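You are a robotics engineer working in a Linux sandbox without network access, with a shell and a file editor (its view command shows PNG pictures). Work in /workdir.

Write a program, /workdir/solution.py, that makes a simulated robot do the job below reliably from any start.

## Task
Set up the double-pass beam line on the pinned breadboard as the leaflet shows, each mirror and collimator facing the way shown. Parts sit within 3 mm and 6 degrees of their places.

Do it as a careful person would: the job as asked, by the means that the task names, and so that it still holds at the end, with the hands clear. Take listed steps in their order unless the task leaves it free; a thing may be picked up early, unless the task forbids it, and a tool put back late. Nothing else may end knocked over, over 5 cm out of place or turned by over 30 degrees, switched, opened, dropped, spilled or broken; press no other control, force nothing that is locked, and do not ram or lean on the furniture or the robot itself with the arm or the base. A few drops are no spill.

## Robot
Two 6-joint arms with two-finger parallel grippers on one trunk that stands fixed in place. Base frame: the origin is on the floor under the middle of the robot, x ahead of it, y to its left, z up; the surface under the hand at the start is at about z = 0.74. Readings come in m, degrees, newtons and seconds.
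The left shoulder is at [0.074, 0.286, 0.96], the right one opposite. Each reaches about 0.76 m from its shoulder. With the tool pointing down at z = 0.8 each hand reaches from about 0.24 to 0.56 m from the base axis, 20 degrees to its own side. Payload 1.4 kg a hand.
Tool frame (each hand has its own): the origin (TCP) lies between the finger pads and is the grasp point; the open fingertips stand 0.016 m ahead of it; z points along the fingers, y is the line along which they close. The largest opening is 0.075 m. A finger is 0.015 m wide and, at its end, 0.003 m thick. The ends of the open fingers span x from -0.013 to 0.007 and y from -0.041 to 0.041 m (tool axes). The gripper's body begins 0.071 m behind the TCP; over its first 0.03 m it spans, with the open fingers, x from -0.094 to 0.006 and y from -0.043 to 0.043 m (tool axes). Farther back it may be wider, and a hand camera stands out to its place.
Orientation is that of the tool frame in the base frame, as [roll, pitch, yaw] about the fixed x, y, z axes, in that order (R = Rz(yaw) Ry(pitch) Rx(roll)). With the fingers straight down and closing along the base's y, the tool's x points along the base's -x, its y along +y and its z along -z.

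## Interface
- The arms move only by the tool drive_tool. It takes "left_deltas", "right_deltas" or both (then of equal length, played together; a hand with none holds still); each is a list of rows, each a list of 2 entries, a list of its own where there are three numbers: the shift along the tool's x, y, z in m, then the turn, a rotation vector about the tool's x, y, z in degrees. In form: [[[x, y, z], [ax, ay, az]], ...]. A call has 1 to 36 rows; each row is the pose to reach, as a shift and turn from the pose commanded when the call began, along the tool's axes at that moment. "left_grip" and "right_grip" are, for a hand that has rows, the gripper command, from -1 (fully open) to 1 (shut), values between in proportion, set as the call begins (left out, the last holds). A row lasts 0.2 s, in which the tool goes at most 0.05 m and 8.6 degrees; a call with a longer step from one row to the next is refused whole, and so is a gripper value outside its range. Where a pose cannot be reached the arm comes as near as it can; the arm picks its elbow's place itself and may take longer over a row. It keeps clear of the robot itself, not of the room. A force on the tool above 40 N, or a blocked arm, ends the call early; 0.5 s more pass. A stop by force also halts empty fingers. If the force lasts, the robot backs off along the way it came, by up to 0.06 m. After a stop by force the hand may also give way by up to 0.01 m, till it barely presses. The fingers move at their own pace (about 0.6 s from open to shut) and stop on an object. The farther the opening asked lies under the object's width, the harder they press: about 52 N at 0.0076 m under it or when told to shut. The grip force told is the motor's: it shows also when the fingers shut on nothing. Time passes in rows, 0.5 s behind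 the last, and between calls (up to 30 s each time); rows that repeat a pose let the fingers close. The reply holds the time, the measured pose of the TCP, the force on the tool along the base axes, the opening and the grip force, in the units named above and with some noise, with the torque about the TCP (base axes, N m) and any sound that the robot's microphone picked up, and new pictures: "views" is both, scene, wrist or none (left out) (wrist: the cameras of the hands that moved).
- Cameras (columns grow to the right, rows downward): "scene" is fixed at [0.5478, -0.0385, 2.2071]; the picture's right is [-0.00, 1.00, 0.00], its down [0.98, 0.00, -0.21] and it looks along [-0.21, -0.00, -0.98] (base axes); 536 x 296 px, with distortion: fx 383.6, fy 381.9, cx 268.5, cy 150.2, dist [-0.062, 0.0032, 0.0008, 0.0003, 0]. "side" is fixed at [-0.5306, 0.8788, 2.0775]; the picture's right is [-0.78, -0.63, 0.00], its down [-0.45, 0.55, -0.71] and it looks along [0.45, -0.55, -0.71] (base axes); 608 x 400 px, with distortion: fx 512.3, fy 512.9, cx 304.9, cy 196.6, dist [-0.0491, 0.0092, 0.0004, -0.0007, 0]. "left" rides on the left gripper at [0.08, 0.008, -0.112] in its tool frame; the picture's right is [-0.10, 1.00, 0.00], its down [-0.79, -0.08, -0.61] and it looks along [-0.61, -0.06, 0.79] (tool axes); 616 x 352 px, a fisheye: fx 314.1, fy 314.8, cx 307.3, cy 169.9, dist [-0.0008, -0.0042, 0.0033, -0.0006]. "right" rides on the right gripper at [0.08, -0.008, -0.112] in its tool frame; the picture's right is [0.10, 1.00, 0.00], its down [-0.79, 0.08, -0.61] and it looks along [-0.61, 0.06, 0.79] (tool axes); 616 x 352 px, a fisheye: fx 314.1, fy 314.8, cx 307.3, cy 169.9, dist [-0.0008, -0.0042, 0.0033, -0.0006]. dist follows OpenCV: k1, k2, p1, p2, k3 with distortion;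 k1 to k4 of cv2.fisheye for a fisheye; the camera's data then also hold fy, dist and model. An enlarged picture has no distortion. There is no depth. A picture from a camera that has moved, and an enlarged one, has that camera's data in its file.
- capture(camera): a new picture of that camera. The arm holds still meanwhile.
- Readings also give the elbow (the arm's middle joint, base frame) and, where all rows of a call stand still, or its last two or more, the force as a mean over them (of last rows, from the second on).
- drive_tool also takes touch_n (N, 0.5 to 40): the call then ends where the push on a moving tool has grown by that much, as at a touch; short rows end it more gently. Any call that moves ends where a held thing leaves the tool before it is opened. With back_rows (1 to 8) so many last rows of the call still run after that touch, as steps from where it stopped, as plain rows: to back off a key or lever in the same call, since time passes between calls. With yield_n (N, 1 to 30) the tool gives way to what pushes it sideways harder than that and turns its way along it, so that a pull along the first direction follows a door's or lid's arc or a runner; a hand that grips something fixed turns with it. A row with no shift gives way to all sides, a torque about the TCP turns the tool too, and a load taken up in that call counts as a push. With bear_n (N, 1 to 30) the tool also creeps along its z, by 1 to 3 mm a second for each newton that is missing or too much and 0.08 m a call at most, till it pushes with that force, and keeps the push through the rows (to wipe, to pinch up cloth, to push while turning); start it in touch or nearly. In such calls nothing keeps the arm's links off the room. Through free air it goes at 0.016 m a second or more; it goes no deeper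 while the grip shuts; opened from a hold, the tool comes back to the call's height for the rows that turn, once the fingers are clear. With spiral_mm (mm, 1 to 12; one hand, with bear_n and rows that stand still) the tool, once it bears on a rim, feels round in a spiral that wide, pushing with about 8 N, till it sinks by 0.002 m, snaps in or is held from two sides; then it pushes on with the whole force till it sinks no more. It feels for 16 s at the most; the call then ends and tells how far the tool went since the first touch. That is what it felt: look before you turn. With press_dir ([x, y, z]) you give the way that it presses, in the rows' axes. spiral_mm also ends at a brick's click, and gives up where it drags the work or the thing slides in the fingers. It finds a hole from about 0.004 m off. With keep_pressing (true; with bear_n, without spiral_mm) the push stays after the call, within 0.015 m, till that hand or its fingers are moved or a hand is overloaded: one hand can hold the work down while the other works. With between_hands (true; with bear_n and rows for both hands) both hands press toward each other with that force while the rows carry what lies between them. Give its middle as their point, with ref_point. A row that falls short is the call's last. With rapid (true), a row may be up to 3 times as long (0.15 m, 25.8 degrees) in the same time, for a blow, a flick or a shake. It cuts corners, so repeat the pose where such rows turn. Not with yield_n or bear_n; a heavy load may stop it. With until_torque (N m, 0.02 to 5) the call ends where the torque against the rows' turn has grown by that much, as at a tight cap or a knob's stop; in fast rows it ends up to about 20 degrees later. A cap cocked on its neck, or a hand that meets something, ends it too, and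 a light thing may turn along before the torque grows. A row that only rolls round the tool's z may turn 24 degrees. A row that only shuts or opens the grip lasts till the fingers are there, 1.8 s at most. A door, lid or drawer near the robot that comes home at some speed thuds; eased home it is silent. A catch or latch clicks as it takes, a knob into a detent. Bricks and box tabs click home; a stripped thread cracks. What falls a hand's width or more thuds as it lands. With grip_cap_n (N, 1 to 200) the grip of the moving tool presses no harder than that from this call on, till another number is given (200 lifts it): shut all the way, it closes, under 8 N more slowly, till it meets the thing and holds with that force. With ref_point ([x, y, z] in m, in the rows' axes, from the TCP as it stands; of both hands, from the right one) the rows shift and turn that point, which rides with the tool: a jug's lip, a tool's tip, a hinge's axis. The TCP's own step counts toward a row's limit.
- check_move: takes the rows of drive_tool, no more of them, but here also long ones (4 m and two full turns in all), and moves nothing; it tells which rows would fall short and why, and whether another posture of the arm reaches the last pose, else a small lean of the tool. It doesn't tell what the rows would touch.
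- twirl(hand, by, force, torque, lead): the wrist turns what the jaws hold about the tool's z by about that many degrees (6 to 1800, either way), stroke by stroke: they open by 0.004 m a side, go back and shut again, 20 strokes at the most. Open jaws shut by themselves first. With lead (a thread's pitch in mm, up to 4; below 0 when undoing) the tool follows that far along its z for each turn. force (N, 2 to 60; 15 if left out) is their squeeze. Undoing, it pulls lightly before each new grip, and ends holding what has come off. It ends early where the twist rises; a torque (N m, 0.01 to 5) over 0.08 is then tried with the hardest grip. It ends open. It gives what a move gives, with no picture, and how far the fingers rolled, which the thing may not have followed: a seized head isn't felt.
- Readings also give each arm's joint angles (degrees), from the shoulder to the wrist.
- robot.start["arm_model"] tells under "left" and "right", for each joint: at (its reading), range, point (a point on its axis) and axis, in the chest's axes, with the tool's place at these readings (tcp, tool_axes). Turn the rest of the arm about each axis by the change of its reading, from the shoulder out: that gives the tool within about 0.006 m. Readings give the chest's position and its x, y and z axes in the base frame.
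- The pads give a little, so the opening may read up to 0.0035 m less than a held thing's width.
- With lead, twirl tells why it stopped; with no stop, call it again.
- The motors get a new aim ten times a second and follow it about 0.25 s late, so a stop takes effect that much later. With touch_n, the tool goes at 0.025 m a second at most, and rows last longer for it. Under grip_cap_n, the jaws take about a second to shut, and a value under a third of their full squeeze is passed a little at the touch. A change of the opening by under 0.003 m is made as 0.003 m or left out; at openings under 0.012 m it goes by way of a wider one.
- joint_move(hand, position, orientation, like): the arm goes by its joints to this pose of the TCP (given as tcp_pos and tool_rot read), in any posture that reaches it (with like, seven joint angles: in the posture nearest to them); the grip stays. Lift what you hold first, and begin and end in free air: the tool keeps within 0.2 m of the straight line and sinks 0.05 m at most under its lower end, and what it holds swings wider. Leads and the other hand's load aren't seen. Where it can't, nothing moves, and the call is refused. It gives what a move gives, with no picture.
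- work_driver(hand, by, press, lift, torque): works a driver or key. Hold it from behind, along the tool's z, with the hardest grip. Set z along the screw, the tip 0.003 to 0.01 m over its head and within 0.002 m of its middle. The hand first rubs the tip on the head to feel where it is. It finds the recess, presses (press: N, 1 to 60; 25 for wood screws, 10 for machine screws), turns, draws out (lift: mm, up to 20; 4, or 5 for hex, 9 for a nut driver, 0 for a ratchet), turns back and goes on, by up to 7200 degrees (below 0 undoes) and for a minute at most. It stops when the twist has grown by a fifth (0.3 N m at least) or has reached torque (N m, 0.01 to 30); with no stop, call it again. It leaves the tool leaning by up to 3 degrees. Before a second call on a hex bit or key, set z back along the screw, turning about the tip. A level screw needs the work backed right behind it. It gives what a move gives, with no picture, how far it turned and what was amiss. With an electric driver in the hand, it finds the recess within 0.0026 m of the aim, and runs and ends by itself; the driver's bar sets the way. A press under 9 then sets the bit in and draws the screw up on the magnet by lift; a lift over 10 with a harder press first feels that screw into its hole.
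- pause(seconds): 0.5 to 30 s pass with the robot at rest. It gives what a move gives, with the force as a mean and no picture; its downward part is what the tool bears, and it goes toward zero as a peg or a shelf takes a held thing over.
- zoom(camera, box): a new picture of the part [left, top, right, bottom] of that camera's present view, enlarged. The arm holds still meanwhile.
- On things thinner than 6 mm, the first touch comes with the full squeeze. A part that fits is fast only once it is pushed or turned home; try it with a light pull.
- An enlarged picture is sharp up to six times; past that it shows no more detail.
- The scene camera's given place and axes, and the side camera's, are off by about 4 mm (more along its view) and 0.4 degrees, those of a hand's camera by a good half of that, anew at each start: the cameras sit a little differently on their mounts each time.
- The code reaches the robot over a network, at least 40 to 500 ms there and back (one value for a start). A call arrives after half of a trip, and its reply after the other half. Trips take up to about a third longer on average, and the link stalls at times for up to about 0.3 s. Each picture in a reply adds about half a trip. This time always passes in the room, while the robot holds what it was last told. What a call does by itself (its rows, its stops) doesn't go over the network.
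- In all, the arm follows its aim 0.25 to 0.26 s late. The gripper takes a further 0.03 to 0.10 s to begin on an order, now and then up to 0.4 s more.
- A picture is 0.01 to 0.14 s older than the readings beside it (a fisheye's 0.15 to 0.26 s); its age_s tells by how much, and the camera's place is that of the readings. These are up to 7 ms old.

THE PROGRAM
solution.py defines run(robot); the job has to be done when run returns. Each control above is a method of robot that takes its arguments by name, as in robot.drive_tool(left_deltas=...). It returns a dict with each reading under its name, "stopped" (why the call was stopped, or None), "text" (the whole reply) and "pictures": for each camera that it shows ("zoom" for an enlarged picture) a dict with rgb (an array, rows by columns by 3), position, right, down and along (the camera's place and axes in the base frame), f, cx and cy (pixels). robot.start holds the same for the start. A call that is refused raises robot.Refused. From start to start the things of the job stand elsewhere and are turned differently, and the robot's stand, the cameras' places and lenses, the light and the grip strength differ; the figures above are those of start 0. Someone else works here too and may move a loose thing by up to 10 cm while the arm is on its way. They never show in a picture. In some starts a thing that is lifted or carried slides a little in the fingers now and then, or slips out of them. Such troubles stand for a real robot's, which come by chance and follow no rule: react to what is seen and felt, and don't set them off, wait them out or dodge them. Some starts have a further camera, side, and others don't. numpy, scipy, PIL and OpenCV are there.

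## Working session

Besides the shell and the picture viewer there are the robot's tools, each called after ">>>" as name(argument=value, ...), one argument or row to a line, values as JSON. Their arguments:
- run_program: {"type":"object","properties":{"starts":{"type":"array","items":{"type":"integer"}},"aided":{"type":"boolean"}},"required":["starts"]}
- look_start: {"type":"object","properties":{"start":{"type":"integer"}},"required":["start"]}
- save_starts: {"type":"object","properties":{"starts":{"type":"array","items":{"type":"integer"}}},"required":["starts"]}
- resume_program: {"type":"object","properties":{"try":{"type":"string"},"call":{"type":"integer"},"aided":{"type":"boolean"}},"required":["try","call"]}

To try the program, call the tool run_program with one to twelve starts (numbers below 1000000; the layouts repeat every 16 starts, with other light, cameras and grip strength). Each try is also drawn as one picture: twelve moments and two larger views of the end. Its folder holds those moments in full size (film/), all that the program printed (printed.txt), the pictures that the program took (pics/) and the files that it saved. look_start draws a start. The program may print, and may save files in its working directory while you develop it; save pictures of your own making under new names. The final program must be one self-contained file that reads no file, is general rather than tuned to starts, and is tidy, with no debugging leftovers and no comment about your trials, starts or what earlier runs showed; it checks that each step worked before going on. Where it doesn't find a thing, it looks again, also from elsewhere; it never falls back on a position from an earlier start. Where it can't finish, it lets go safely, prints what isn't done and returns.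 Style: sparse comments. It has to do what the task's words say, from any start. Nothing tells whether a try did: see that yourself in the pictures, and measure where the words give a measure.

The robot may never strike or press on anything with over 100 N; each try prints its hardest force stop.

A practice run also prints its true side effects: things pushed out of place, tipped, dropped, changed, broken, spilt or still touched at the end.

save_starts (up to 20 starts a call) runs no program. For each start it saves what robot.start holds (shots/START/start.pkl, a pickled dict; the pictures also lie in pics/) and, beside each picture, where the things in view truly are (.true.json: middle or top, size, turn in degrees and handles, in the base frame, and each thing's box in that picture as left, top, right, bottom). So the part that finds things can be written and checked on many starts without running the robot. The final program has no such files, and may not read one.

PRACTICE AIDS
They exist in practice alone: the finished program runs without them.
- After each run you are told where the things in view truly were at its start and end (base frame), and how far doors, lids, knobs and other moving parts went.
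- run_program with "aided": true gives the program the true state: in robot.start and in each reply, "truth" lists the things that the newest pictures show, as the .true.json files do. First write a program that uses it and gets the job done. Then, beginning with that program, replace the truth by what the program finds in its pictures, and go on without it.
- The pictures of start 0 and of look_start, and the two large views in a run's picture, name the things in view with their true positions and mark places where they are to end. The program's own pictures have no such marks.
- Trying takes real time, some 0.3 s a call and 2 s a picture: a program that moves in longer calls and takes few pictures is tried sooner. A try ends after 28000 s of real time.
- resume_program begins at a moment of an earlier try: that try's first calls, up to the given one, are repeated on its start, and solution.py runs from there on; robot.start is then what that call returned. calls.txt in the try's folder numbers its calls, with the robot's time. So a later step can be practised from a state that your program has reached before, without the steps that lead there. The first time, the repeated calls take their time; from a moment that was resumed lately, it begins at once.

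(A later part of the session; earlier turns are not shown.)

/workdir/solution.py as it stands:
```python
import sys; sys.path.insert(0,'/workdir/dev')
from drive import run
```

```bash
cd /workdir; ls; wc -l src/*; cat build.py; cat dev/sub.py; cat src/p1*.py src/p2*.py
```

```text
build.py
dev
lay.py
m_left.png
m_right.png
m_scene.png
m_side.png
pics
runs
shots
solution.py
src
src_v1
start0
v.png
v2.png
v3.png
  204 src/p1_geom.py
  258 src/p2_models.py
  288 src/p3_arm.py
  181 src/p4a_vision.py
  150 src/p4b_find.py
  216 src/p5_plan.py
  137 src/p6_job.py
  227 src/p7_work.py
 1661 total
import sys,glob
src=''.join(open(f).read() for f in sorted(glob.glob('/workdir/src/p*.py')))
open('/workdir/dev/sol.py','w').write(src)
if 'final' in sys.argv: open('/workdir/solution.py','w').write(src)
def sub(f,a,b):
    f='/workdir/src/'+[n for n in __import__('os').listdir('/workdir/src') if n.startswith(f)][0]
    s=open(f).read();assert s.count(a)==1,(f,a,s.count(a));open(f,'w').write(s.replace(a,b))
def cut(f,a,b,new):
    f='/workdir/src/'+[n for n in __import__('os').listdir('/workdir/src') if n.startswith(f)][0]
    s=open(f).read();assert s.count(a)==1,(f,a,s.count(a));i=s.index(a);j=s.index(b,i+1) if b else len(s);open(f,'w').write(s[:i]+new+s[j:])
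"""Sets up the double-pass beam line on the pinned breadboard.

Lengths are in mm, angles in degrees. The world frame is the board's: its origin lies in the
middle of the board's top, x points away from the robot and y to the robot's left.
"""
from collections import namedtuple
from functools import cache, cached_property
from itertools import product

import cv2
import numpy as np
from scipy.spatial import ConvexHull, KDTree
from scipy.spatial.transform import Rotation

RAD = np.pi / 180
TABLE = -12.0


class Trouble(Exception):
    """A step did not work."""


# ---------------------------------------------------------------- geometry

def pose(R=np.eye(3), p=(0, 0, 0)):
    T = np.eye(4)
    T[:3, :3], T[:3, 3] = R, p
    return T


def shift(x=0, y=0, z=0):
    return pose(p=(x, y, z))


def turn(axis, angle):
    """Turn about x, y or z; takes arrays of angles too."""
    a = np.asarray(angle) * RAD
    i, j = {'x': (1, 2), 'y': (2, 0), 'z': (0, 1)}[axis]
    T = np.tile(np.eye(4), a.shape + (1, 1))
    T[..., i, i] = T[..., j, j] = np.cos(a)
    T[..., j, i] = np.sin(a)
    T[..., i, j] = -np.sin(a)
    return T


inv = np.linalg.inv


def apply(T, P):
    return np.asarray(P, float) @ T[:3, :3].T + T[:3, 3]


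def apply_each(poses, P):
    return P @ poses[:, :3, :3].transpose(0, 2, 1) + poses[:, None, :3, 3]


def twist(x):
    return pose(Rotation.from_rotvec(x[3:], degrees=True).as_matrix(), x[:3])


def untwist(T):
    return np.concatenate([T[..., :3, 3], Rotation.from_matrix(T[..., :3, :3]).as_rotvec(degrees=True)], -1)


def norm(v):
    return np.linalg.norm(v, axis=-1)


def unit(v):
    return v / (norm(v)[..., None] + 1e-12)


def heading(T):
    return np.arctan2(T[1, 0], T[0, 0]) / RAD


def turned(T, angle):
    """A pose turned on the spot about the vertical."""
    return pose(turn('z', angle)[:3, :3] @ T[:3, :3], T[:3, 3])


def spread(*sigmas):
    return np.diag(np.square(np.array(sigmas, float)))


def thin_out(points, gap):
    return points[np.unique(np.round(points / gap), axis=0, return_index=True)[1]]


def tool_down(yaw=0, lean=0, roll=0):
    return turn('z', yaw) @ turn('y', -lean) @ turn('x', roll) @ turn('y', 180)


def block(x0, x1, y0, y1, z0, z1, corner=0, bevel=0):
    levels = [(z0, 0), (z1 - bevel, 0), (z1, bevel)] if bevel else [(z0, 0), (z1, 0)]
    points = []
    for z, k in levels:
        c = corner + 0.41 * k if corner else k
        for x, sx in ((x0, 1), (x1, -1)):
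            for y, sy in ((min(y0, y1), 1), (max(y0, y1), -1)):
                points += [(x + sx * c, y + sy * k, z), (x + sx * k, y + sy * c, z)]
    return np.unique(np.array(points, float), axis=0)


def ring(axis, level, u, v, radius, n=24):
    t = np.arange(n) * 2 * np.pi / n
    return np.insert(np.c_[u + radius * np.cos(t), v + radius * np.sin(t)], axis, level, axis=1)


def rod(axis, start, end, u, v, radius, n=24):
    return np.vstack([ring(axis, level, u, v, radius, n) for level in (start, end)])


def disc(axis, level, u, v, radius, facing):
    return ring(axis, level, u, v, radius), np.eye(3)[axis] * facing


class Body:
    """Convex solids, with discs and lines drawn on them."""
    OUTLINE, CREASE, LINE, RED_LINE = range(4)

    def __init__(self, solids, discs=(), lines=(), step=1.2):
        self.hulls = [ConvexHull(points) for points in solids]
        self.planes = [np.unique(hull.equations.round(6), axis=0) for hull in self.hulls]
        self.corners = np.vstack(solids)
        self.centre = (self.corners.min(0) + self.corners.max(0)) / 2
        self.radius = norm(self.corners - self.centre).max()
        self.discs, self.lines, self.step = discs, lines, step

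    @cached_property
    def edges(self):
        """Points along all edges: place, direction, the normals on both sides, kind."""
        found, up = [], np.array([0, 0, 1.0])
        for hull in self.hulls:
            normals = hull.equations[:, :3]
            for f, (triangle, others) in enumerate(zip(hull.simplices, hull.neighbors)):
                for m, g in enumerate(others):
                    cos = normals[f] @ normals[g]
                    if g > f and cos < 0.9999:
                        a, b = hull.points[np.delete(triangle, m)]
                        found.append((a, b, normals[f], normals[g], self.CREASE if cos < 0.85 else self.OUTLINE))
        for points, normal in self.discs:
            found += [(a, b, normal, normal, self.CREASE) for a, b in zip(points, np.roll(points, 1, 0))]
        found += [(np.r_[a, 0.0], np.r_[b, 0.0], up, up, kind) for a, b, kind in self.lines]
        rows = []
        for a, b, *rest in found:
            n = max(1, round(norm(b - a) / self.step))
            if norm(b - a) > 0.5:
                rows += [(a + (b - a) * (k + 0.5) / n, unit(b - a), *rest) for k in range(n)]
        return [np.array(column) for column in zip(*rows)]

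    @cached_property
    def skin(self):
        """Points about 3 mm apart all over the surface."""
        points = []
        for hull in self.hulls:
            for a, b, c in hull.points[hull.simplices]:
                n = int(max(norm(b - a), norm(c - a), norm(c - b)) / 3) + 1
                points += [a + ((b - a) * i + (c - a) * j) / n for i in range(n + 1) for j in range(n + 1 - i)]
        return thin_out(np.array(points), 2.5)

    def distance(self, P):
        """A lower bound of the points' distance, negative inside."""
        return np.min([(P @ planes[:, :3].T + planes[:, 3]).max(-1) for planes in self.planes], 0)

    def crossings(self, P, Q, grow=0.0):
        """For each solid, where the lines from P (0) to Q (1) enter and leave it."""
        for planes in self.planes:
            a = P @ planes[:, :3].T + planes[:, 3] - grow
            b = Q @ planes[:, :3].T + planes[:, 3] - grow
            t = a / (a - b + 1e-12)
            enter = np.where(a > 0, np.where(b > 0, 2, t), 0).max(-1)
            yield enter, np.where((a <= 0) & (b > 0), t, 1).min(-1)

    def blocks(self, P, Q, grow=0.0):
        """Which of the lines from P to Q pass through the body."""
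        D = Q - P
        t = np.clip(((self.centre - P) * D).sum(1) / ((D * D).sum(1) + 1e-9), 0, 1)
        near = np.flatnonzero(norm(P + t[:, None] * D - self.centre) < self.radius + 2 * max(grow, 0))
        hit = np.zeros(len(P), bool)
        if len(near):
            for enter, leave in self.crossings(P[near], Q if Q.ndim == 1 else Q[near], grow):
                hit[near] |= enter < leave
        return hit

    def seen_edges(self, eye):
        P, D, left, right, kind = self.edges
        ray = unit(eye - P)
        a, b = (ray * left).sum(1), (ray * right).sum(1)
        outline = (a > 0) != (b > 0)
        k = np.flatnonzero(outline | ((kind != self.OUTLINE) & (a > 0.15) & (b > 0.15)))
        k = k[~self.blocks(P[k], eye, -0.15)]
        return P[k], D[k], np.where(outline[k], self.OUTLINE, kind[k])


def hidden(P, eye, covers):
    """Which points are hidden from the eye by covers, given as (body, pose, margin)."""
    out = np.zeros(len(P), bool)
    for body, T, margin in covers:
        back = inv(T)
        out |= body.blocks(apply(back, P), apply(back, eye), margin)
    return out


# ---------------------------------------------------------------- the hand, the bench and the parts

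def finger_piece(*levels):
    return np.array([(x, y, z) for z, far, thick in levels for x in (7.5, far) for y in (0, thick)], float)


FINGER_PIECES = [finger_piece((16, -5, 2.5), (-12, -31, 6.5)),
                 finger_piece((-12, -31, 6.5), (-34, -54, 15.5)),
                 finger_piece((-34, -54, 15.5), (-45, -94, 20), (-55, -94, 24), (-71, -94, 24))]
FINGERS = {side: Body([piece * (1, side, 1) for piece in FINGER_PIECES]) for side in (1, -1)}
PALM = Body([block(-94, 9, -52, 52, -101, -68), block(-80, -8, -36, 36, -200, -101)])
CAMERA = Body([apply(shift(86, 0, -128) @ turn('y', -37.6), block(-13, 13, -23, 23, -13, 13)),
               block(-14, 80, -16, 16, -140, -120)])
LIMBS = [Body([block(-45, 45, -45, 45, -45, 300)]), Body([block(-45, 280, -45, 45, -35, 105)]),
         Body([block(-45, 110, -45, 45, -60, 60)])]


def hand_bodies(opening):
    return [(FINGERS[side], shift(y=side * opening / 2)) for side in (1, -1)] + [(PALM, np.eye(4))]


@cache
def hand_points(opening):
    points = [apply(T, np.vstack([body.corners, thin_out(body.skin, 20)]))
              for body, T in hand_bodies(opening) + [(CAMERA, np.eye(4))]]
    return np.vstack(points)


# The leaflet's plan: what stands where, and how it is turned.
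FAR_ROW = ['input collimator', 'isolator', 'holder', 'splitter', 'modulator', 'holder', 'holder', 'iris', 'end mirror']
STATIONS = [(name, shift(43, 168 - 42 * k) @ turn('z', -90)) for k, name in enumerate(FAR_ROW)] + [
    ('folding mirror', shift(-43, 42) @ turn('z', -90)), ('holder', shift(-43, -21) @ turn('z', -90)),
    ('shutter', shift(-43, -84) @ turn('z', -90)), ('output collimator', shift(-43, -168) @ turn('z', 90))]
PINNED = len(STATIONS)
HOLDER_OF = {'red frame': 2, 'blue frame': 5, 'yellow frame': 6, 'green frame': 10}
STATIONS += [(name, STATIONS[k][1] @ shift(z=8)) for name, k in HOLDER_OF.items()]
BEAM = [((43, 166), (43, -166)), ((-43, 40), (-43, -166)), ((40, 42), (-40, 42))]
PIN_HEIGHT, POST_HEIGHT, RACK_FLOOR = 7.4, 26.0, -6.0


def board_lines():
    lines = [(a, b, Body.RED_LINE) for a, b in BEAM]
    for _, T in STATIONS[:PINNED]:
        x, y = T[:2, 3]
        for s in (1, -1):
            lines.append(((x - 26, y + s * 12.86), (x + 26, y + s * 12.86), Body.LINE))
            lines.append(((x + s * 27.86, y - 11), (x + s * 27.86, y + 11), Body.LINE))
    return lines


BOARD = Body([block(-79, 79, -194, 194, TABLE, 0)], lines=board_lines(), step=3.5)
# Kept clear of: the bench, the board with its pins, the cable kit at its left, the wall.
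FIXTURES = Body([block(-2000, 2000, -2000, 2000, -500, TABLE), block(-79, 79, -194, 194, TABLE, PIN_HEIGHT),
                 block(0, 140, 385, 1200, TABLE, 45), block(-260, 0, 405, 1200, TABLE, 5),
                 block(-400, 600, -1500, -440, TABLE, 60), block(400, 900, -2000, 2000, TABLE, 2000)])
# The robot's deck and shoulders in its own frame, with the room that it keeps round them.
TRUNK = Body([block(-300, 168, -520, 520, 0, 875)] + [rod(2, 0, 1100, 60, y, 85, 8) for y in (-300, 0, 300)])
LEAFLET_SLOPE = 28
LEAFLET_PICTURES = [[(-193, 27), (-10, 27), (-10, 102), (-193, 102)], [(192, 62), (36, 26), (7, 68), (165, 102)]]


HUES = {'red': 359, 'orange': 28, 'gold': 39, 'yellow': 49, 'green': 136, 'teal': 188, 'blue': 223, 'purple': 265}
PAINTS = [*HUES, 'black', 'metal']


def on_board(point, margin=0):
    return abs(point[0]) < 79 + margin and abs(point[1]) < 194 + margin


def leaflet_stand(half_width):
    return Body([np.array([(x, y, z) for y in (-half_width, half_width)
                           for x, z in ((0, 0), (140, 265), (200, 265), (200, 0))], float)])


class Kind:
    """A kind of part: its painted solids, and the pairs of faces (direction, from, to) it can be held by."""

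    def __init__(self, solids, discs, pinches, twofold=True, base=True):
        if base:
            solids = solids + [(block(-11.8, 11.8, -26.8, 26.8, 0.4, 7.9), 'metal')]
            discs = discs + [disc(2, 8, 0, s * 21.5, 2.35, 1) for s in (1, -1)]
        self.body = Body([points for points, _ in solids], discs)
        self.paints, self.pinches, self.twofold = [paint for _, paint in solids], pinches, twofold

    @cached_property
    def spots(self):
        """Points on the painted faces, their normals and their paints."""
        found = []
        for hull, planes, paint in zip(self.body.hulls, self.body.planes, self.paints):
            P = thin_out(Body([hull.points]).skin, 3.5)
            heights = P @ planes[:, :3].T + planes[:, 3]
            N = planes[heights.argmax(1), :3]
            edge = ((heights > -0.9) & (N @ planes[:, :3].T < 0.8)).any(1)
            keep = ~edge & (self.body.distance(P + N) > 0) & (paint is not None)
            for points, _ in self.body.discs:
                keep &= norm(P - points.mean(0)) > norm(points[0] - points.mean(0)) + 1
            found += [(p, n, PAINTS.index(paint)) for p, n in zip(P[keep], N[keep])]
        return [np.array(column) for column in zip(*found)]

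    @cached_property
    def rests(self):
        """The poses in which it can lie on a level top, upright first."""
        corners = self.body.corners
        centre = np.average([hull.points.mean(0) for hull in self.body.hulls], 0, [h.volume for h in self.body.hulls])
        found = [np.eye(4)]
        for plane in np.unique(ConvexHull(corners).equations.round(3), axis=0):
            T = shift(z=-plane[3]) @ pose(Rotation.align_vectors([(0, 0, -1)], [plane[:3]])[0].as_matrix())
            P = apply(T, corners)
            edges = ConvexHull(P[P[:, 2] < 0.4, :2]).equations
            if (edges @ np.r_[apply(T, centre)[:2], 1]).max() < -1 and all(T[2, :3] @ o[2, :3] < 0.97 for o in found):
                found.append(T)
        return found

    @cached_property
    def reversed_edges(self):
        return KDTree(apply(turn('z', 180), self.body.edges[0]))

    def seen_spots(self, eye):
        P, N, paints = self.spots
        k = np.flatnonzero((unit(eye - P) * N).sum(1) > 0.25)
        k = k[~self.body.blocks(P[k], eye, -0.15)]
        return P[k], paints[k]

    @cache
    def grasps(self, rest):
        """Tool poses in the part's frame that suit this rest and the upright one, the widths held, and costs."""
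        grid = np.arange(-50.0, 51)
        x, z = np.meshgrid(grid, grid)
        inside = np.minimum(np.minimum(7.5 - x, 16 - z), (x + 5 + 0.93 * (16 - z)) * 0.73)
        pad, bulk = np.float32([(inside > (0 if rest else 2)) & (z > -14), inside > -3])
        depth = bulk * np.float32(1 + np.maximum(2 - z, 0) ** 2 / 30)

        def headroom(T, width):
            return apply(T, hand_points(round(width)))[:, 2].min() + T[2, 0] * x + T[2, 2] * z

        found = []
        for direction, low, high, price in self.pinches:
            A, width = turn('z', direction - 90) @ shift(0, (low + high) / 2, 25), high - low
            P, Q = (apply(A, np.stack([x, 0 * x + y, z], -1)) for y in (-50, 50))
            spans = list(self.body.crossings(P, Q))
            front = np.max([np.where(a < b, 50 - 100 * a, -50) for a, b in spans], 0) - width / 2
            back = np.max([np.where(a < b, 100 * b - 50, -50) for a, b in spans], 0) - width / 2
            maps = np.float32([(abs(front) < 0.35) & (abs(back) < 0.35), np.maximum(front, back) > 0.5,
                               np.maximum(front, back) > -width / 2])
            for yaw, lean in product((0, 180), range(-175, 181, 5)):
                R = tool_down(yaw, lean)
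                if (self.rests[rest] @ A @ R)[2, 2] > -0.35:
                    continue
                M = R[:3:2, :3:2]
                face, knobs, matter = (cv2.warpAffine(m, np.c_[M, 50 - M @ (50, 50)], (101, 101),
                                                      flags=cv2.INTER_LINEAR | cv2.WARP_INVERSE_MAP) for m in maps)
                area, struck, covered = (cv2.filter2D(m, -1, k, borderType=cv2.BORDER_CONSTANT)
                                         for m, k in ((face, pad), (knobs, bulk), (matter, depth)))
                cost = 2 * (1 - np.minimum(area, 160) / 160) ** 2 + covered / 900 + 0.004 * abs(x)
                if abs(lean) < 70:
                    cost += 0.12 * np.maximum(16 - headroom(A @ R, width), 0)
                floored = headroom(self.rests[rest] @ A @ R, width + 16) < 1
                cost[(struck > 0.5) | (area < 20) | (covered > 1200) | floored] = np.inf
                i = np.unravel_index(cost.argmin(), cost.shape)
                if np.isfinite(cost[i]):
                    found.append((A @ R @ shift(x[i], 0, z[i]), width, cost[i] + price))
        return [np.array(column) for column in zip(*found)] or [np.zeros((0, 4, 4)), np.zeros(0), np.zeros(0)]


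def both_faces(level, height, radius):
    return [disc(0, s * (level + 0.2), 0, height, radius, s) for s in (1, -1)]


def square_pinches(x, y, price=0.2):
    return [(0, -x, x, 0), (90, -y, y, price)]


def collimator(paint):
    return Kind([(block(-6.9, 6.9, -15, 15, 9, 45.9, 1.5, 0.9), paint), (rod(0, -16.2, -6.9, 0, 30, 4, 12), None),
                 (rod(0, -19.9, -16.2, 0, 30, 2.7, 12), None)], [disc(0, 7.1, 0, 30, 4.8, 1)],
                square_pinches(6.9, 15), False)


def mirror(paint, angle):
    solids = [(block(-4, 5, -14, 14, 8, 46, 2, 1.3), paint), (rod(0, -5.45, -4, 0, 30, 10.4, 32), None)]
    solids += [(rod(0, 5, 15.8, -9 * s, 30 + 11 * s, 4, 10), None) for s in (1, -1)]
    return Kind([(apply(turn('z', angle), points), colour) for points, colour in solids], [],
                [(angle, -5.45, 5, 0.6), (angle + 90, -14, 14, 0)], False)


def posts(foot, top):
    back = np.vstack([block(-6.9, 6.9, 13.35, 17.15, foot, top - 3), block(-6.9, 6.9, 14.6, 17.15, foot, top)])
    jaw = np.vstack([block(3.35, 6.9, 9.4, 13.35, foot, top - 3), block(4.5, 6.9, 9.4, 13.35, foot, top)])
    return [back * (1, s, 1) for s in (1, -1)] + [jaw * (k, s, 1) for s in (1, -1) for k in (1, -1)]


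def frame(paint):
    outline = [(-13, 0), (13, 0), (13, 44), (9, 48), (-9, 48), (-13, 44)]
    return Kind([(np.array([(x, *p) for x in (-3, 3) for p in outline], float), paint)], both_faces(3, 22, 7.3),
                square_pinches(3, 13, 0.5), base=False)


KINDS = {
    'input collimator': collimator('teal'),
    'output collimator': collimator('blue'),
    'end mirror': mirror('red', 0),
    'folding mirror': mirror('metal', 225),
    'shutter': Kind([(block(-6.5, 6.5, -15, 15, 8, 46, 1.3, 0.8), 'orange')], both_faces(6.5, 30, 3.5),
                    square_pinches(6.5, 15)),
    'modulator': Kind([(block(-11.9, 11.9, -15, 15, 8, 44, 1.4, 0.8), 'purple'), (rod(2, 44, 51.5, 0, 0, 3.4, 12), None)],
                      both_faces(11.9, 30, 2), square_pinches(11.9, 15)),
    'isolator': Kind([(rod(0, -13.8, 13.8, 0, 29.8, 13.95, 32), 'gold'),
                      (block(-10.8, 10.8, -11.6, 11.6, 8.4, 20.3, 1), 'black')],
                     both_faces(13.8, 29.8, 2.5), square_pinches(13.8, 14, 0.5)),
    'splitter': Kind([(block(-11.8, 11.8, -14.7, 14.7, 40.1, 44.7, 1.2), 'metal'),
                      (block(-9.9, 9.9, -9.9, 9.9, 20.4, 40.1, 0.3), None),
                      (block(-11.5, 11.5, -14.7, 14.7, 8.8, 20.4, 1.3), 'black')], [], square_pinches(11.8, 14.7)),
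    'iris': Kind([(rod(0, -3.7, 3.7, 0, 29.8, 14.8, 32), 'black'), (block(-3.7, 3.7, -5.9, 5.9, 8.4, 17, 0.8), 'black'),
                  (rod(2, 42, 53.8, 0, 0, 1.5, 8), None)], both_faces(3.7, 29.8, 8.4), square_pinches(3.7, 14.8, 1.5)),
    'holder': Kind([(points, 'black') for points in posts(8, 34)], [], square_pinches(6.9, 17.15)),
    **{name: frame(name.split()[0]) for name in HOLDER_OF},
}
RACK_POSTS = Body(posts(0, 16))


class Part:
    def __init__(self, name, T, score=1.0):
        self.name, self.kind, self.T, self.score = name, KINDS[name], T, score
        self.station, self.carries, self.failures = None, 0, []

    @property
    def middle(self):
        return apply(self.T, self.kind.body.centre)

    def dislike(self, arm, grasp):
        """A cost for grasps like those that have failed."""
        return sum(1 + 1.5 * (other is arm) for other, tried in self.failures if tried[:3, 2] @ grasp[:3, 2] > 0.97)

    @property
    def grasps(self):
        return self.kind.grasps(int(np.argmax([rest[2, :3] @ self.T[2, :3] for rest in self.kind.rests])))


class Load:
    """A part in the fingers; hold is its pose in the tool's frame."""

    def __init__(self, part, hold, width):
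        self.part, self.hold, self.width = part, hold, width

    @property
    def points(self):
        return apply(self.hold, self.part.kind.body.corners)

    @property
    def foot(self):
        return self.hold[:3, 3]


def is_home(T, goal):
    off = untwist(inv(goal) @ T)
    return norm(off[:2]) < 2.2 and abs(off[2]) < 2.5 and norm(off[3:]) < 4.5
```

```bash
cd /workdir; cat src/p3*.py
```

```text
# ---------------------------------------------------------------- the arms

UPPER_ARM, FOREARM, FOREARM_RISE, WRIST = 264.0, 245.0, 60.0, 74.0
TOOL = pose([[0, 0, 1], [0, 1, 0], [-1, 0, 0]], (166.3, 0, -44))
JOINT_LOW = np.array([-110, -45, 2, -88, 20, -118.0])
JOINT_HIGH = np.array([110, 118, 170, 88, 160, 118.0])
LINK_MASSES = [(1, 1.4, (0, 0, 132)), (2, 1.0, (122, 0, 30)), (3, 0.45, (37, 0, 0)), (4, 0.35, (0, 0, 0)),
               (5, 0.7, (76, 0, -19))]
FINGERTIP = (0, 0, 16.0)
# Fine moves use the shoulder and two wrist joints alone. Three joints bear the arm's weight.
STEERED, LOADED = np.array([[0, 1, 0, 1, 1, 0], [0, 1, 1, 1, 0, 0]], bool)
# Calibration: joint offsets, sag per N m, gear play, the camera's mount, the arm's stand.
CAL_START = np.r_[np.zeros(6), 0, 0.04, 0.1, 0.3, 0.3, 0.3, -0.26, -0.07, -0.05, -0.05, -0.15, -0.1, np.zeros(12)]
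CAL_SPREAD = np.r_[[2.5] * 6, 0.01, 0.05, 0.1, 0.3, 0.4, 0.4, [0.1] * 6, 2.5, 2.5, 2.5, 0.25, 0.25, 0.25,
                   40, 40, 8, 0.7, 0.7, 3]


def links(side, q):
    """The frames after each joint, in the robot's frame."""
    q = np.asarray(q, float)
    steps = [shift(60, 300 * side, 960) @ turn('z', -side * q[..., 0]),
             shift(20) @ turn('y', q[..., 1]),
             shift(z=UPPER_ARM) @ turn('y', q[..., 2] - 90),
             shift(FOREARM, 0, FOREARM_RISE) @ turn('y', q[..., 3]),
             shift(WRIST) @ turn('z', side * (q[..., 4] - 90)),
             turn('x', -side * q[..., 5])]
    for k in range(1, 6):
        steps[k] = steps[k - 1] @ steps[k]
    return steps


def forward(side, q):
    return links(side, q)[5] @ TOOL


def backward(side, T):
    """Joint angles for tool poses, and how much further the arm could stretch."""
    x, z = T[..., :3, 0], T[..., :3, 2]
    w = (T @ inv(TOOL))[..., :3, 3] - (60, 300 * side, 960)
    out = unit(w * (1, 1, 0))
    across = np.cross((0, 0, 1), out)
    sideways = (z * across).sum(-1)
    ahead = unit(z - sideways[..., None] * across)
    w = w - 20 * out - WRIST * ahead
    r, h = (w * out).sum(-1), w[..., 2]
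    d, fore = np.hypot(r, h), np.hypot(FOREARM, FOREARM_RISE)
    shoulder = np.pi / 2 - np.arctan2(h, r) - np.arccos(
        np.clip((UPPER_ARM ** 2 + d * d - fore ** 2) / (2 * UPPER_ARM * d), -1, 1))
    elbow = np.arctan2(FOREARM_RISE, FOREARM) + np.arccos(
        np.clip((d * d - UPPER_ARM ** 2 - fore ** 2) / (2 * UPPER_ARM * fore), -1, 1))
    pitch = np.arctan2(-ahead[..., 2], (ahead * out).sum(-1))
    x0 = np.cross(across, ahead)
    q = [-side * np.arctan2(out[..., 1], out[..., 0]), shoulder, elbow, pitch - shoulder - elbow + np.pi / 2,
         np.pi / 2 + side * np.arcsin(np.clip(sideways, -1, 1)),
         -side * np.arctan2((x * np.cross(z, x0)).sum(-1), (x * x0).sum(-1))]
    return np.stack(q, -1) / RAD, UPPER_ARM + fore - d


def gravity_torque(side, q):
    frames = links(side, q)
    axes = [0 * frames[0][..., :3, 2]] + [F[..., :3, 1] for F in frames[1:4]] + [
        side * frames[4][..., :3, 2], -side * frames[5][..., :3, 0]]
    torque = np.zeros(np.shape(q))
    for k, mass, place in LINK_MASSES:
        centre = (frames[k] @ np.r_[place, 1.0])[..., :3]
        for j in range(1, k + 1):
            lever = (centre - frames[j][..., :3, 3]) / 1000
            torque[..., j] += (axes[j] * np.cross(lever, (0, 0, -9.81 * mass))).sum(-1)
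    return torque


def picture_pose(picture):
    u, _, vt = np.linalg.svd(np.array([picture['right'], picture['down'], picture['along']], float).T)
    return pose(u @ vt, np.array(picture['position']) * 1000)


class Arm:
    """One arm, steered joint by joint so that the joints' friction can be allowed for."""

    def __init__(self, robot, name, stand):
        self.robot, self.name, self.stand, self.load = robot, name, stand, None
        self.side = 1 if name == 'left' else -1
        self.cal, self.cal_cov, self.sightings = CAL_START.copy(), np.diag(CAL_SPREAD ** 2), []
        # How far the command must lead a joint that moves up (first row) or down.
        self.lead = np.array([[0.65, 1.4, 0.8, 1.2, 1.15, 0.9], [-0.65, -2.3, -1.0, -1.1, -1.15, -0.9]])
        self.ways = np.eye(6)[STEERED]
        self.lens = robot.start['pictures'][name]
        self.mount = inv(self.read_pose(robot.start)) @ picture_pose(self.lens)
        self.command, self.stopped = backward(self.side, self.read_pose(robot.start))[0], False
        self.take(robot.start)

    def read_pose(self, reply):
        R = Rotation.from_euler('xyz', reply[self.name + '_tool_rot'], degrees=True).as_matrix()
        return pose(R, np.array(reply[self.name + '_tcp_pos']) * 1000)

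    def take(self, reply):
        """Notes a reply; the joint angles and the tool's pose, both rounded, refine each other."""
        self.opening, self.angles = reply[self.name + '_width'] * 1000, reply[self.name + '_joint angles']
        q, steps = np.delete(self.angles, 2), np.vstack([np.zeros(6), 0.01 * np.eye(6)])
        off = untwist(inv(self.read_pose(reply)) @ forward(self.side, q + steps)) * (0.4, 0.4, 0.4, 0.8, 0.8, 0.8)
        J = (off[1:] - off[0]) / 0.01
        self.read = q - np.linalg.solve(J @ J.T + np.eye(6), J @ off[0])
        self.strain = np.tanh((self.command - self.read) / 0.4)

    @property
    def q(self):
        return self.read + self.cal[12:18] * self.strain

    def tool(self, q=None, cal=None):
        """Where the tool truly is at these joint angles."""
        q, cal = self.q if q is None else q, self.cal if cal is None else cal
        true = q + cal[:6] + cal[6:12] * gravity_torque(self.side, q)
        return twist(cal[24:]) @ self.stand @ forward(self.side, true)

    @property
    def eye(self):
        return self.mount @ twist(self.cal[18:24])

    def solve(self, T):
        """Joint angles that truly bring the tool to T, and the room left to the arm's limits."""
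        true, stretch = backward(self.side, inv(twist(self.cal[24:]) @ self.stand) @ T)
        q = true - self.cal[:6]
        for _ in range(2):
            q = true - self.cal[:6] - self.cal[6:12] * gravity_torque(self.side, q)
        return q, np.minimum(self.room(q), stretch)

    @staticmethod
    def room(q):
        bend = (q[..., 2] * RAD - np.arctan2(FOREARM_RISE, FOREARM)).clip(0)
        stretch = (UPPER_ARM + np.hypot(FOREARM, FOREARM_RISE)) * (1 - np.cos(bend / 2))
        return np.minimum(stretch, 1.5 * np.minimum(q - JOINT_LOW, JOINT_HIGH - q).min(-1))

    def board_errors(self, cal, sightings):
        read, strain, seen = (np.array([s[k] for s in sightings]) for k in range(3))
        return untwist(self.tool(read + cal[12:18] * strain, cal) @ self.mount @ twist(cal[18:24]) @ seen)

    def board_slopes(self, sightings):
        errors = self.board_errors(self.cal, sightings)
        steps = np.eye(len(self.cal)) * 1e-3
        return errors, np.stack([self.board_errors(self.cal + s, sightings) - errors for s in steps], -1) / 1e-3

    def board_doubt(self):
        """Covariance of the board's pose as this arm would see it now."""
        J = self.board_slopes([(self.read, self.strain, inv(self.tool() @ self.eye))])[1][0]
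        return J @ self.cal_cov @ J.T + J[:, :6] @ J[:, :6].T * 0.15 ** 2

    def learn(self, seen, cov):
        """Calibrates the arm anew with one more sighting of the board (its pose in the camera's frame)."""
        self.sightings.append((self.read, self.strain, seen, cov))
        for _ in range(3):
            errors, J = self.board_slopes(self.sightings)
            noise = np.array([s[3] for s in self.sightings]) + J[..., :6] @ J[..., :6].transpose(0, 2, 1) * 0.05 ** 2
            W = inv(noise + spread(0.2, 0.2, 0.2, 0.03, 0.03, 0.03))
            misfit = np.einsum('ni,nij,nj->n', errors, W, errors)
            W /= (1 + misfit / max(20, 3 * np.median(misfit)))[:, None, None]
            JW = J.transpose(0, 2, 1) @ W
            self.cal_cov = inv((JW @ J).sum(0) + np.diag(CAL_SPREAD ** -2))
            pull = (JW @ errors[..., None]).sum(0)[:, 0] + (self.cal - CAL_START) / CAL_SPREAD ** 2
            self.cal = self.cal - self.cal_cov @ pull

    def call(self, control, **arguments):
        try:
            reply = getattr(self.robot, control)(**arguments)
        except self.robot.Refused as refusal:
            raise Trouble(f'a move of the {self.name} arm was refused: {refusal}')
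        return reply

    def jump(self, q):
        """An absolute move in free air; afterwards the commanded pose is known."""
        T = forward(self.side, q)
        reply = self.call('joint_move', hand=self.name, position=(T[:3, 3] / 1000).tolist(), like=list(self.angles),
                          orientation=Rotation.from_matrix(T[:3, :3]).as_euler('xyz', degrees=True).tolist())
        self.command, self.stopped = np.array(q, float), False
        self.take(reply)

    def rows_needed(self, start, end, length, angle):
        poses = forward(self.side, np.linspace(start, end, 9))
        steps = 8 * untwist(inv(poses[:-1]) @ poses[1:])
        return int(max(norm(steps[:, :3]).max() / length, norm(steps[:, 3:]).max() / angle)) + 1

    def send(self, commands, opening=None):
        rows = [self.command]
        for q in np.clip(commands, JOINT_LOW + 0.3, JOINT_HIGH - 0.3):
            rows += list(np.linspace(rows[-1], q, self.rows_needed(rows[-1], q, 48, 8.2) + 1)[1:])
        grip = {} if opening is None else {self.name + '_grip': float(np.clip(1 - opening / 37.5, -1, 1))}
        for first in range(1, len(rows), 36):
            batch = np.array(rows[first:first + 36])
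            deltas = untwist(inv(forward(self.side, self.command)) @ forward(self.side, batch))
            deltas = [[(d[:3] / 1000).tolist(), d[3:].tolist()] for d in deltas]
            reply = self.call('drive_tool', **{self.name + '_deltas': deltas}, **grip)
            self.command = batch[-1]
            self.take(reply)
            if reply['stopped'] or 'out of reach' in reply['text']:
                self.command, self.stopped = self.read, True
                raise Trouble(f'the {self.name} arm was stopped: {reply["stopped"] or "out of reach"}')

    def follow(self, path, opening=None, gain=0.0):
        """Moves through joint angles, a row each. A joint's command leads it, and slackens at the end.
        With a gain, the leads are corrected by where the joints came to rest."""
        commands, last, lead, way = [], self.q, self.command - self.q, np.zeros(6)
        for q in path:
            way = np.where(abs(q - last) > 0.004, np.sign(q - last), way)
            new = np.where(way == 0, lead, np.where(way > 0, *self.lead))
            if np.any(new != lead):
                commands.append(last + new)
            commands.append(q + new)
            last, lead = q, new
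        slack = np.where(way == 0, lead, np.where(LOADED, self.lead.mean(0), 0.75 * lead))
        self.send(commands + [commands[-1]] * 3 + [last + slack], opening)
        self.lead -= gain * np.clip(self.q - last, -1, 1) * [way > 0, way < 0]
        self.lead = np.clip(self.lead, [[0.2], [-4]], [[3], [-0.2]])

    def glide(self, path, joints=STEERED, gain=0.0):
        """A fine move. The parked elbow gives a little as the shoulder turns; by how much is learnt."""
        start = self.q
        self.follow(np.where(joints, path, start), gain=gain)
        change = self.q - start
        if gain and abs(change[1]) > 3:
            self.ways[0, 2] += 0.3 * (np.clip(change[2] / change[1], -0.1, 0.1) - self.ways[0, 2])

    def line(self, start, end, pace=1.0):
        """A smooth joint-space path."""
        n = max(self.rows_needed(start, end, 28 * pace, 5 * pace) + 1, 4)
        return list(start + (end - start) * (0.5 - 0.5 * np.cos(np.pi * np.arange(1, n + 1) / n))[:, None])

    def steer(self, q, point, goal, count=3):
        """Joint angles near these that bring a point of the tool to the goal by a fine move."""
        ways = self.ways[:count]
        for _ in range(4):
            here, *moved = apply_each(self.tool(np.vstack([q, q + 0.1 * ways])), np.array([point]))[:, 0]
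            q = q + np.linalg.lstsq((moved - here).T / 0.1, goal - here, rcond=0.06)[0] @ ways
        return q

    def above(self, q, height, point=FINGERTIP):
        return self.steer(q, point, apply(self.tool(q), point) + (0, 0, height), 2)

    def swung(self, q, height, point):
        """Joint angles that hold the point higher by the shoulder alone, on an arc."""
        step = 0.5 * self.ways[0]
        return q + step * height / (apply(self.tool(q + step), point)[2] - apply(self.tool(q), point)[2])

    def lower(self, q, height, point=FINGERTIP):
        """Goes to above these joint angles and brings a point of the tool straight down to its place there."""
        self.follow(self.line(self.q, self.above(q, height, point)), gain=0.25)
        self.reach(point, apply(self.tool(q), point))

    def reach(self, point, goal):
        self.glide(self.line(self.q, self.steer(self.q, point, goal), 0.35), gain=0.5)

    def home_in(self, point, goal, tolerance, height=0):
        """Nudges the steered joints until the point is at the goal, or a swing of that height short of it."""
        for attempt in range(10):
            q = self.swung(self.steer(self.q, point, goal), height, point)
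            off = abs(q - self.q) > np.multiply(tolerance, 1 + attempt / 8) @ np.eye(6)[STEERED]
            if not off[STEERED].any() or abs(q - self.q).max() > 4:
                break
            self.glide(self.line(self.q, q), off & STEERED, 0.35)
        return not off[STEERED].any()

    def rise(self, height):
        self.glide(self.line(self.q, self.above(self.q, height), 0.4))

    def holds(self, width):
        return max(width - 4.5, 1.5) < self.opening < width + 2

    def grip(self, opening):
        self.send([self.command] * 2, opening)

    def look(self, size, point=None):
        """An enlarged picture, size px wide, round a point or else ahead of the fingers."""
        camera, lens = self.tool() @ self.eye, self.lens
        shape = np.array(lens['rgb'].shape[1::-1])
        centre = np.array([lens['cx'], 0])
        if point is not None:
            ray = unit(apply(inv(camera), point))
            centre = (lens['cx'], lens['cy']) + lens['f'] * np.arccos(ray[2]) * unit(ray[:2])
        corner = np.clip(centre - size / 2, 0, shape - size).round().astype(int)
        picture = self.robot.zoom(camera=self.name, box=[*corner.tolist(), *(corner + size).tolist()])
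        margin = 1.5 + 1.5 * np.sqrt(self.cal_cov[18:21, 18:21].diagonal().max())
        return View(picture['pictures']['zoom'], camera, self.covers(margin)[:3])

    def covers(self, margin):
        T = self.tool()
        limbs = zip(LIMBS, T @ inv(forward(self.side, self.q)) @ np.array(links(self.side, self.q)[1:4]))
        return [(body, T @ at, margin) for body, at in hand_bodies(self.opening) + [(CAMERA, np.eye(4))]] + [
            (body, at, margin) for body, at in limbs]
```

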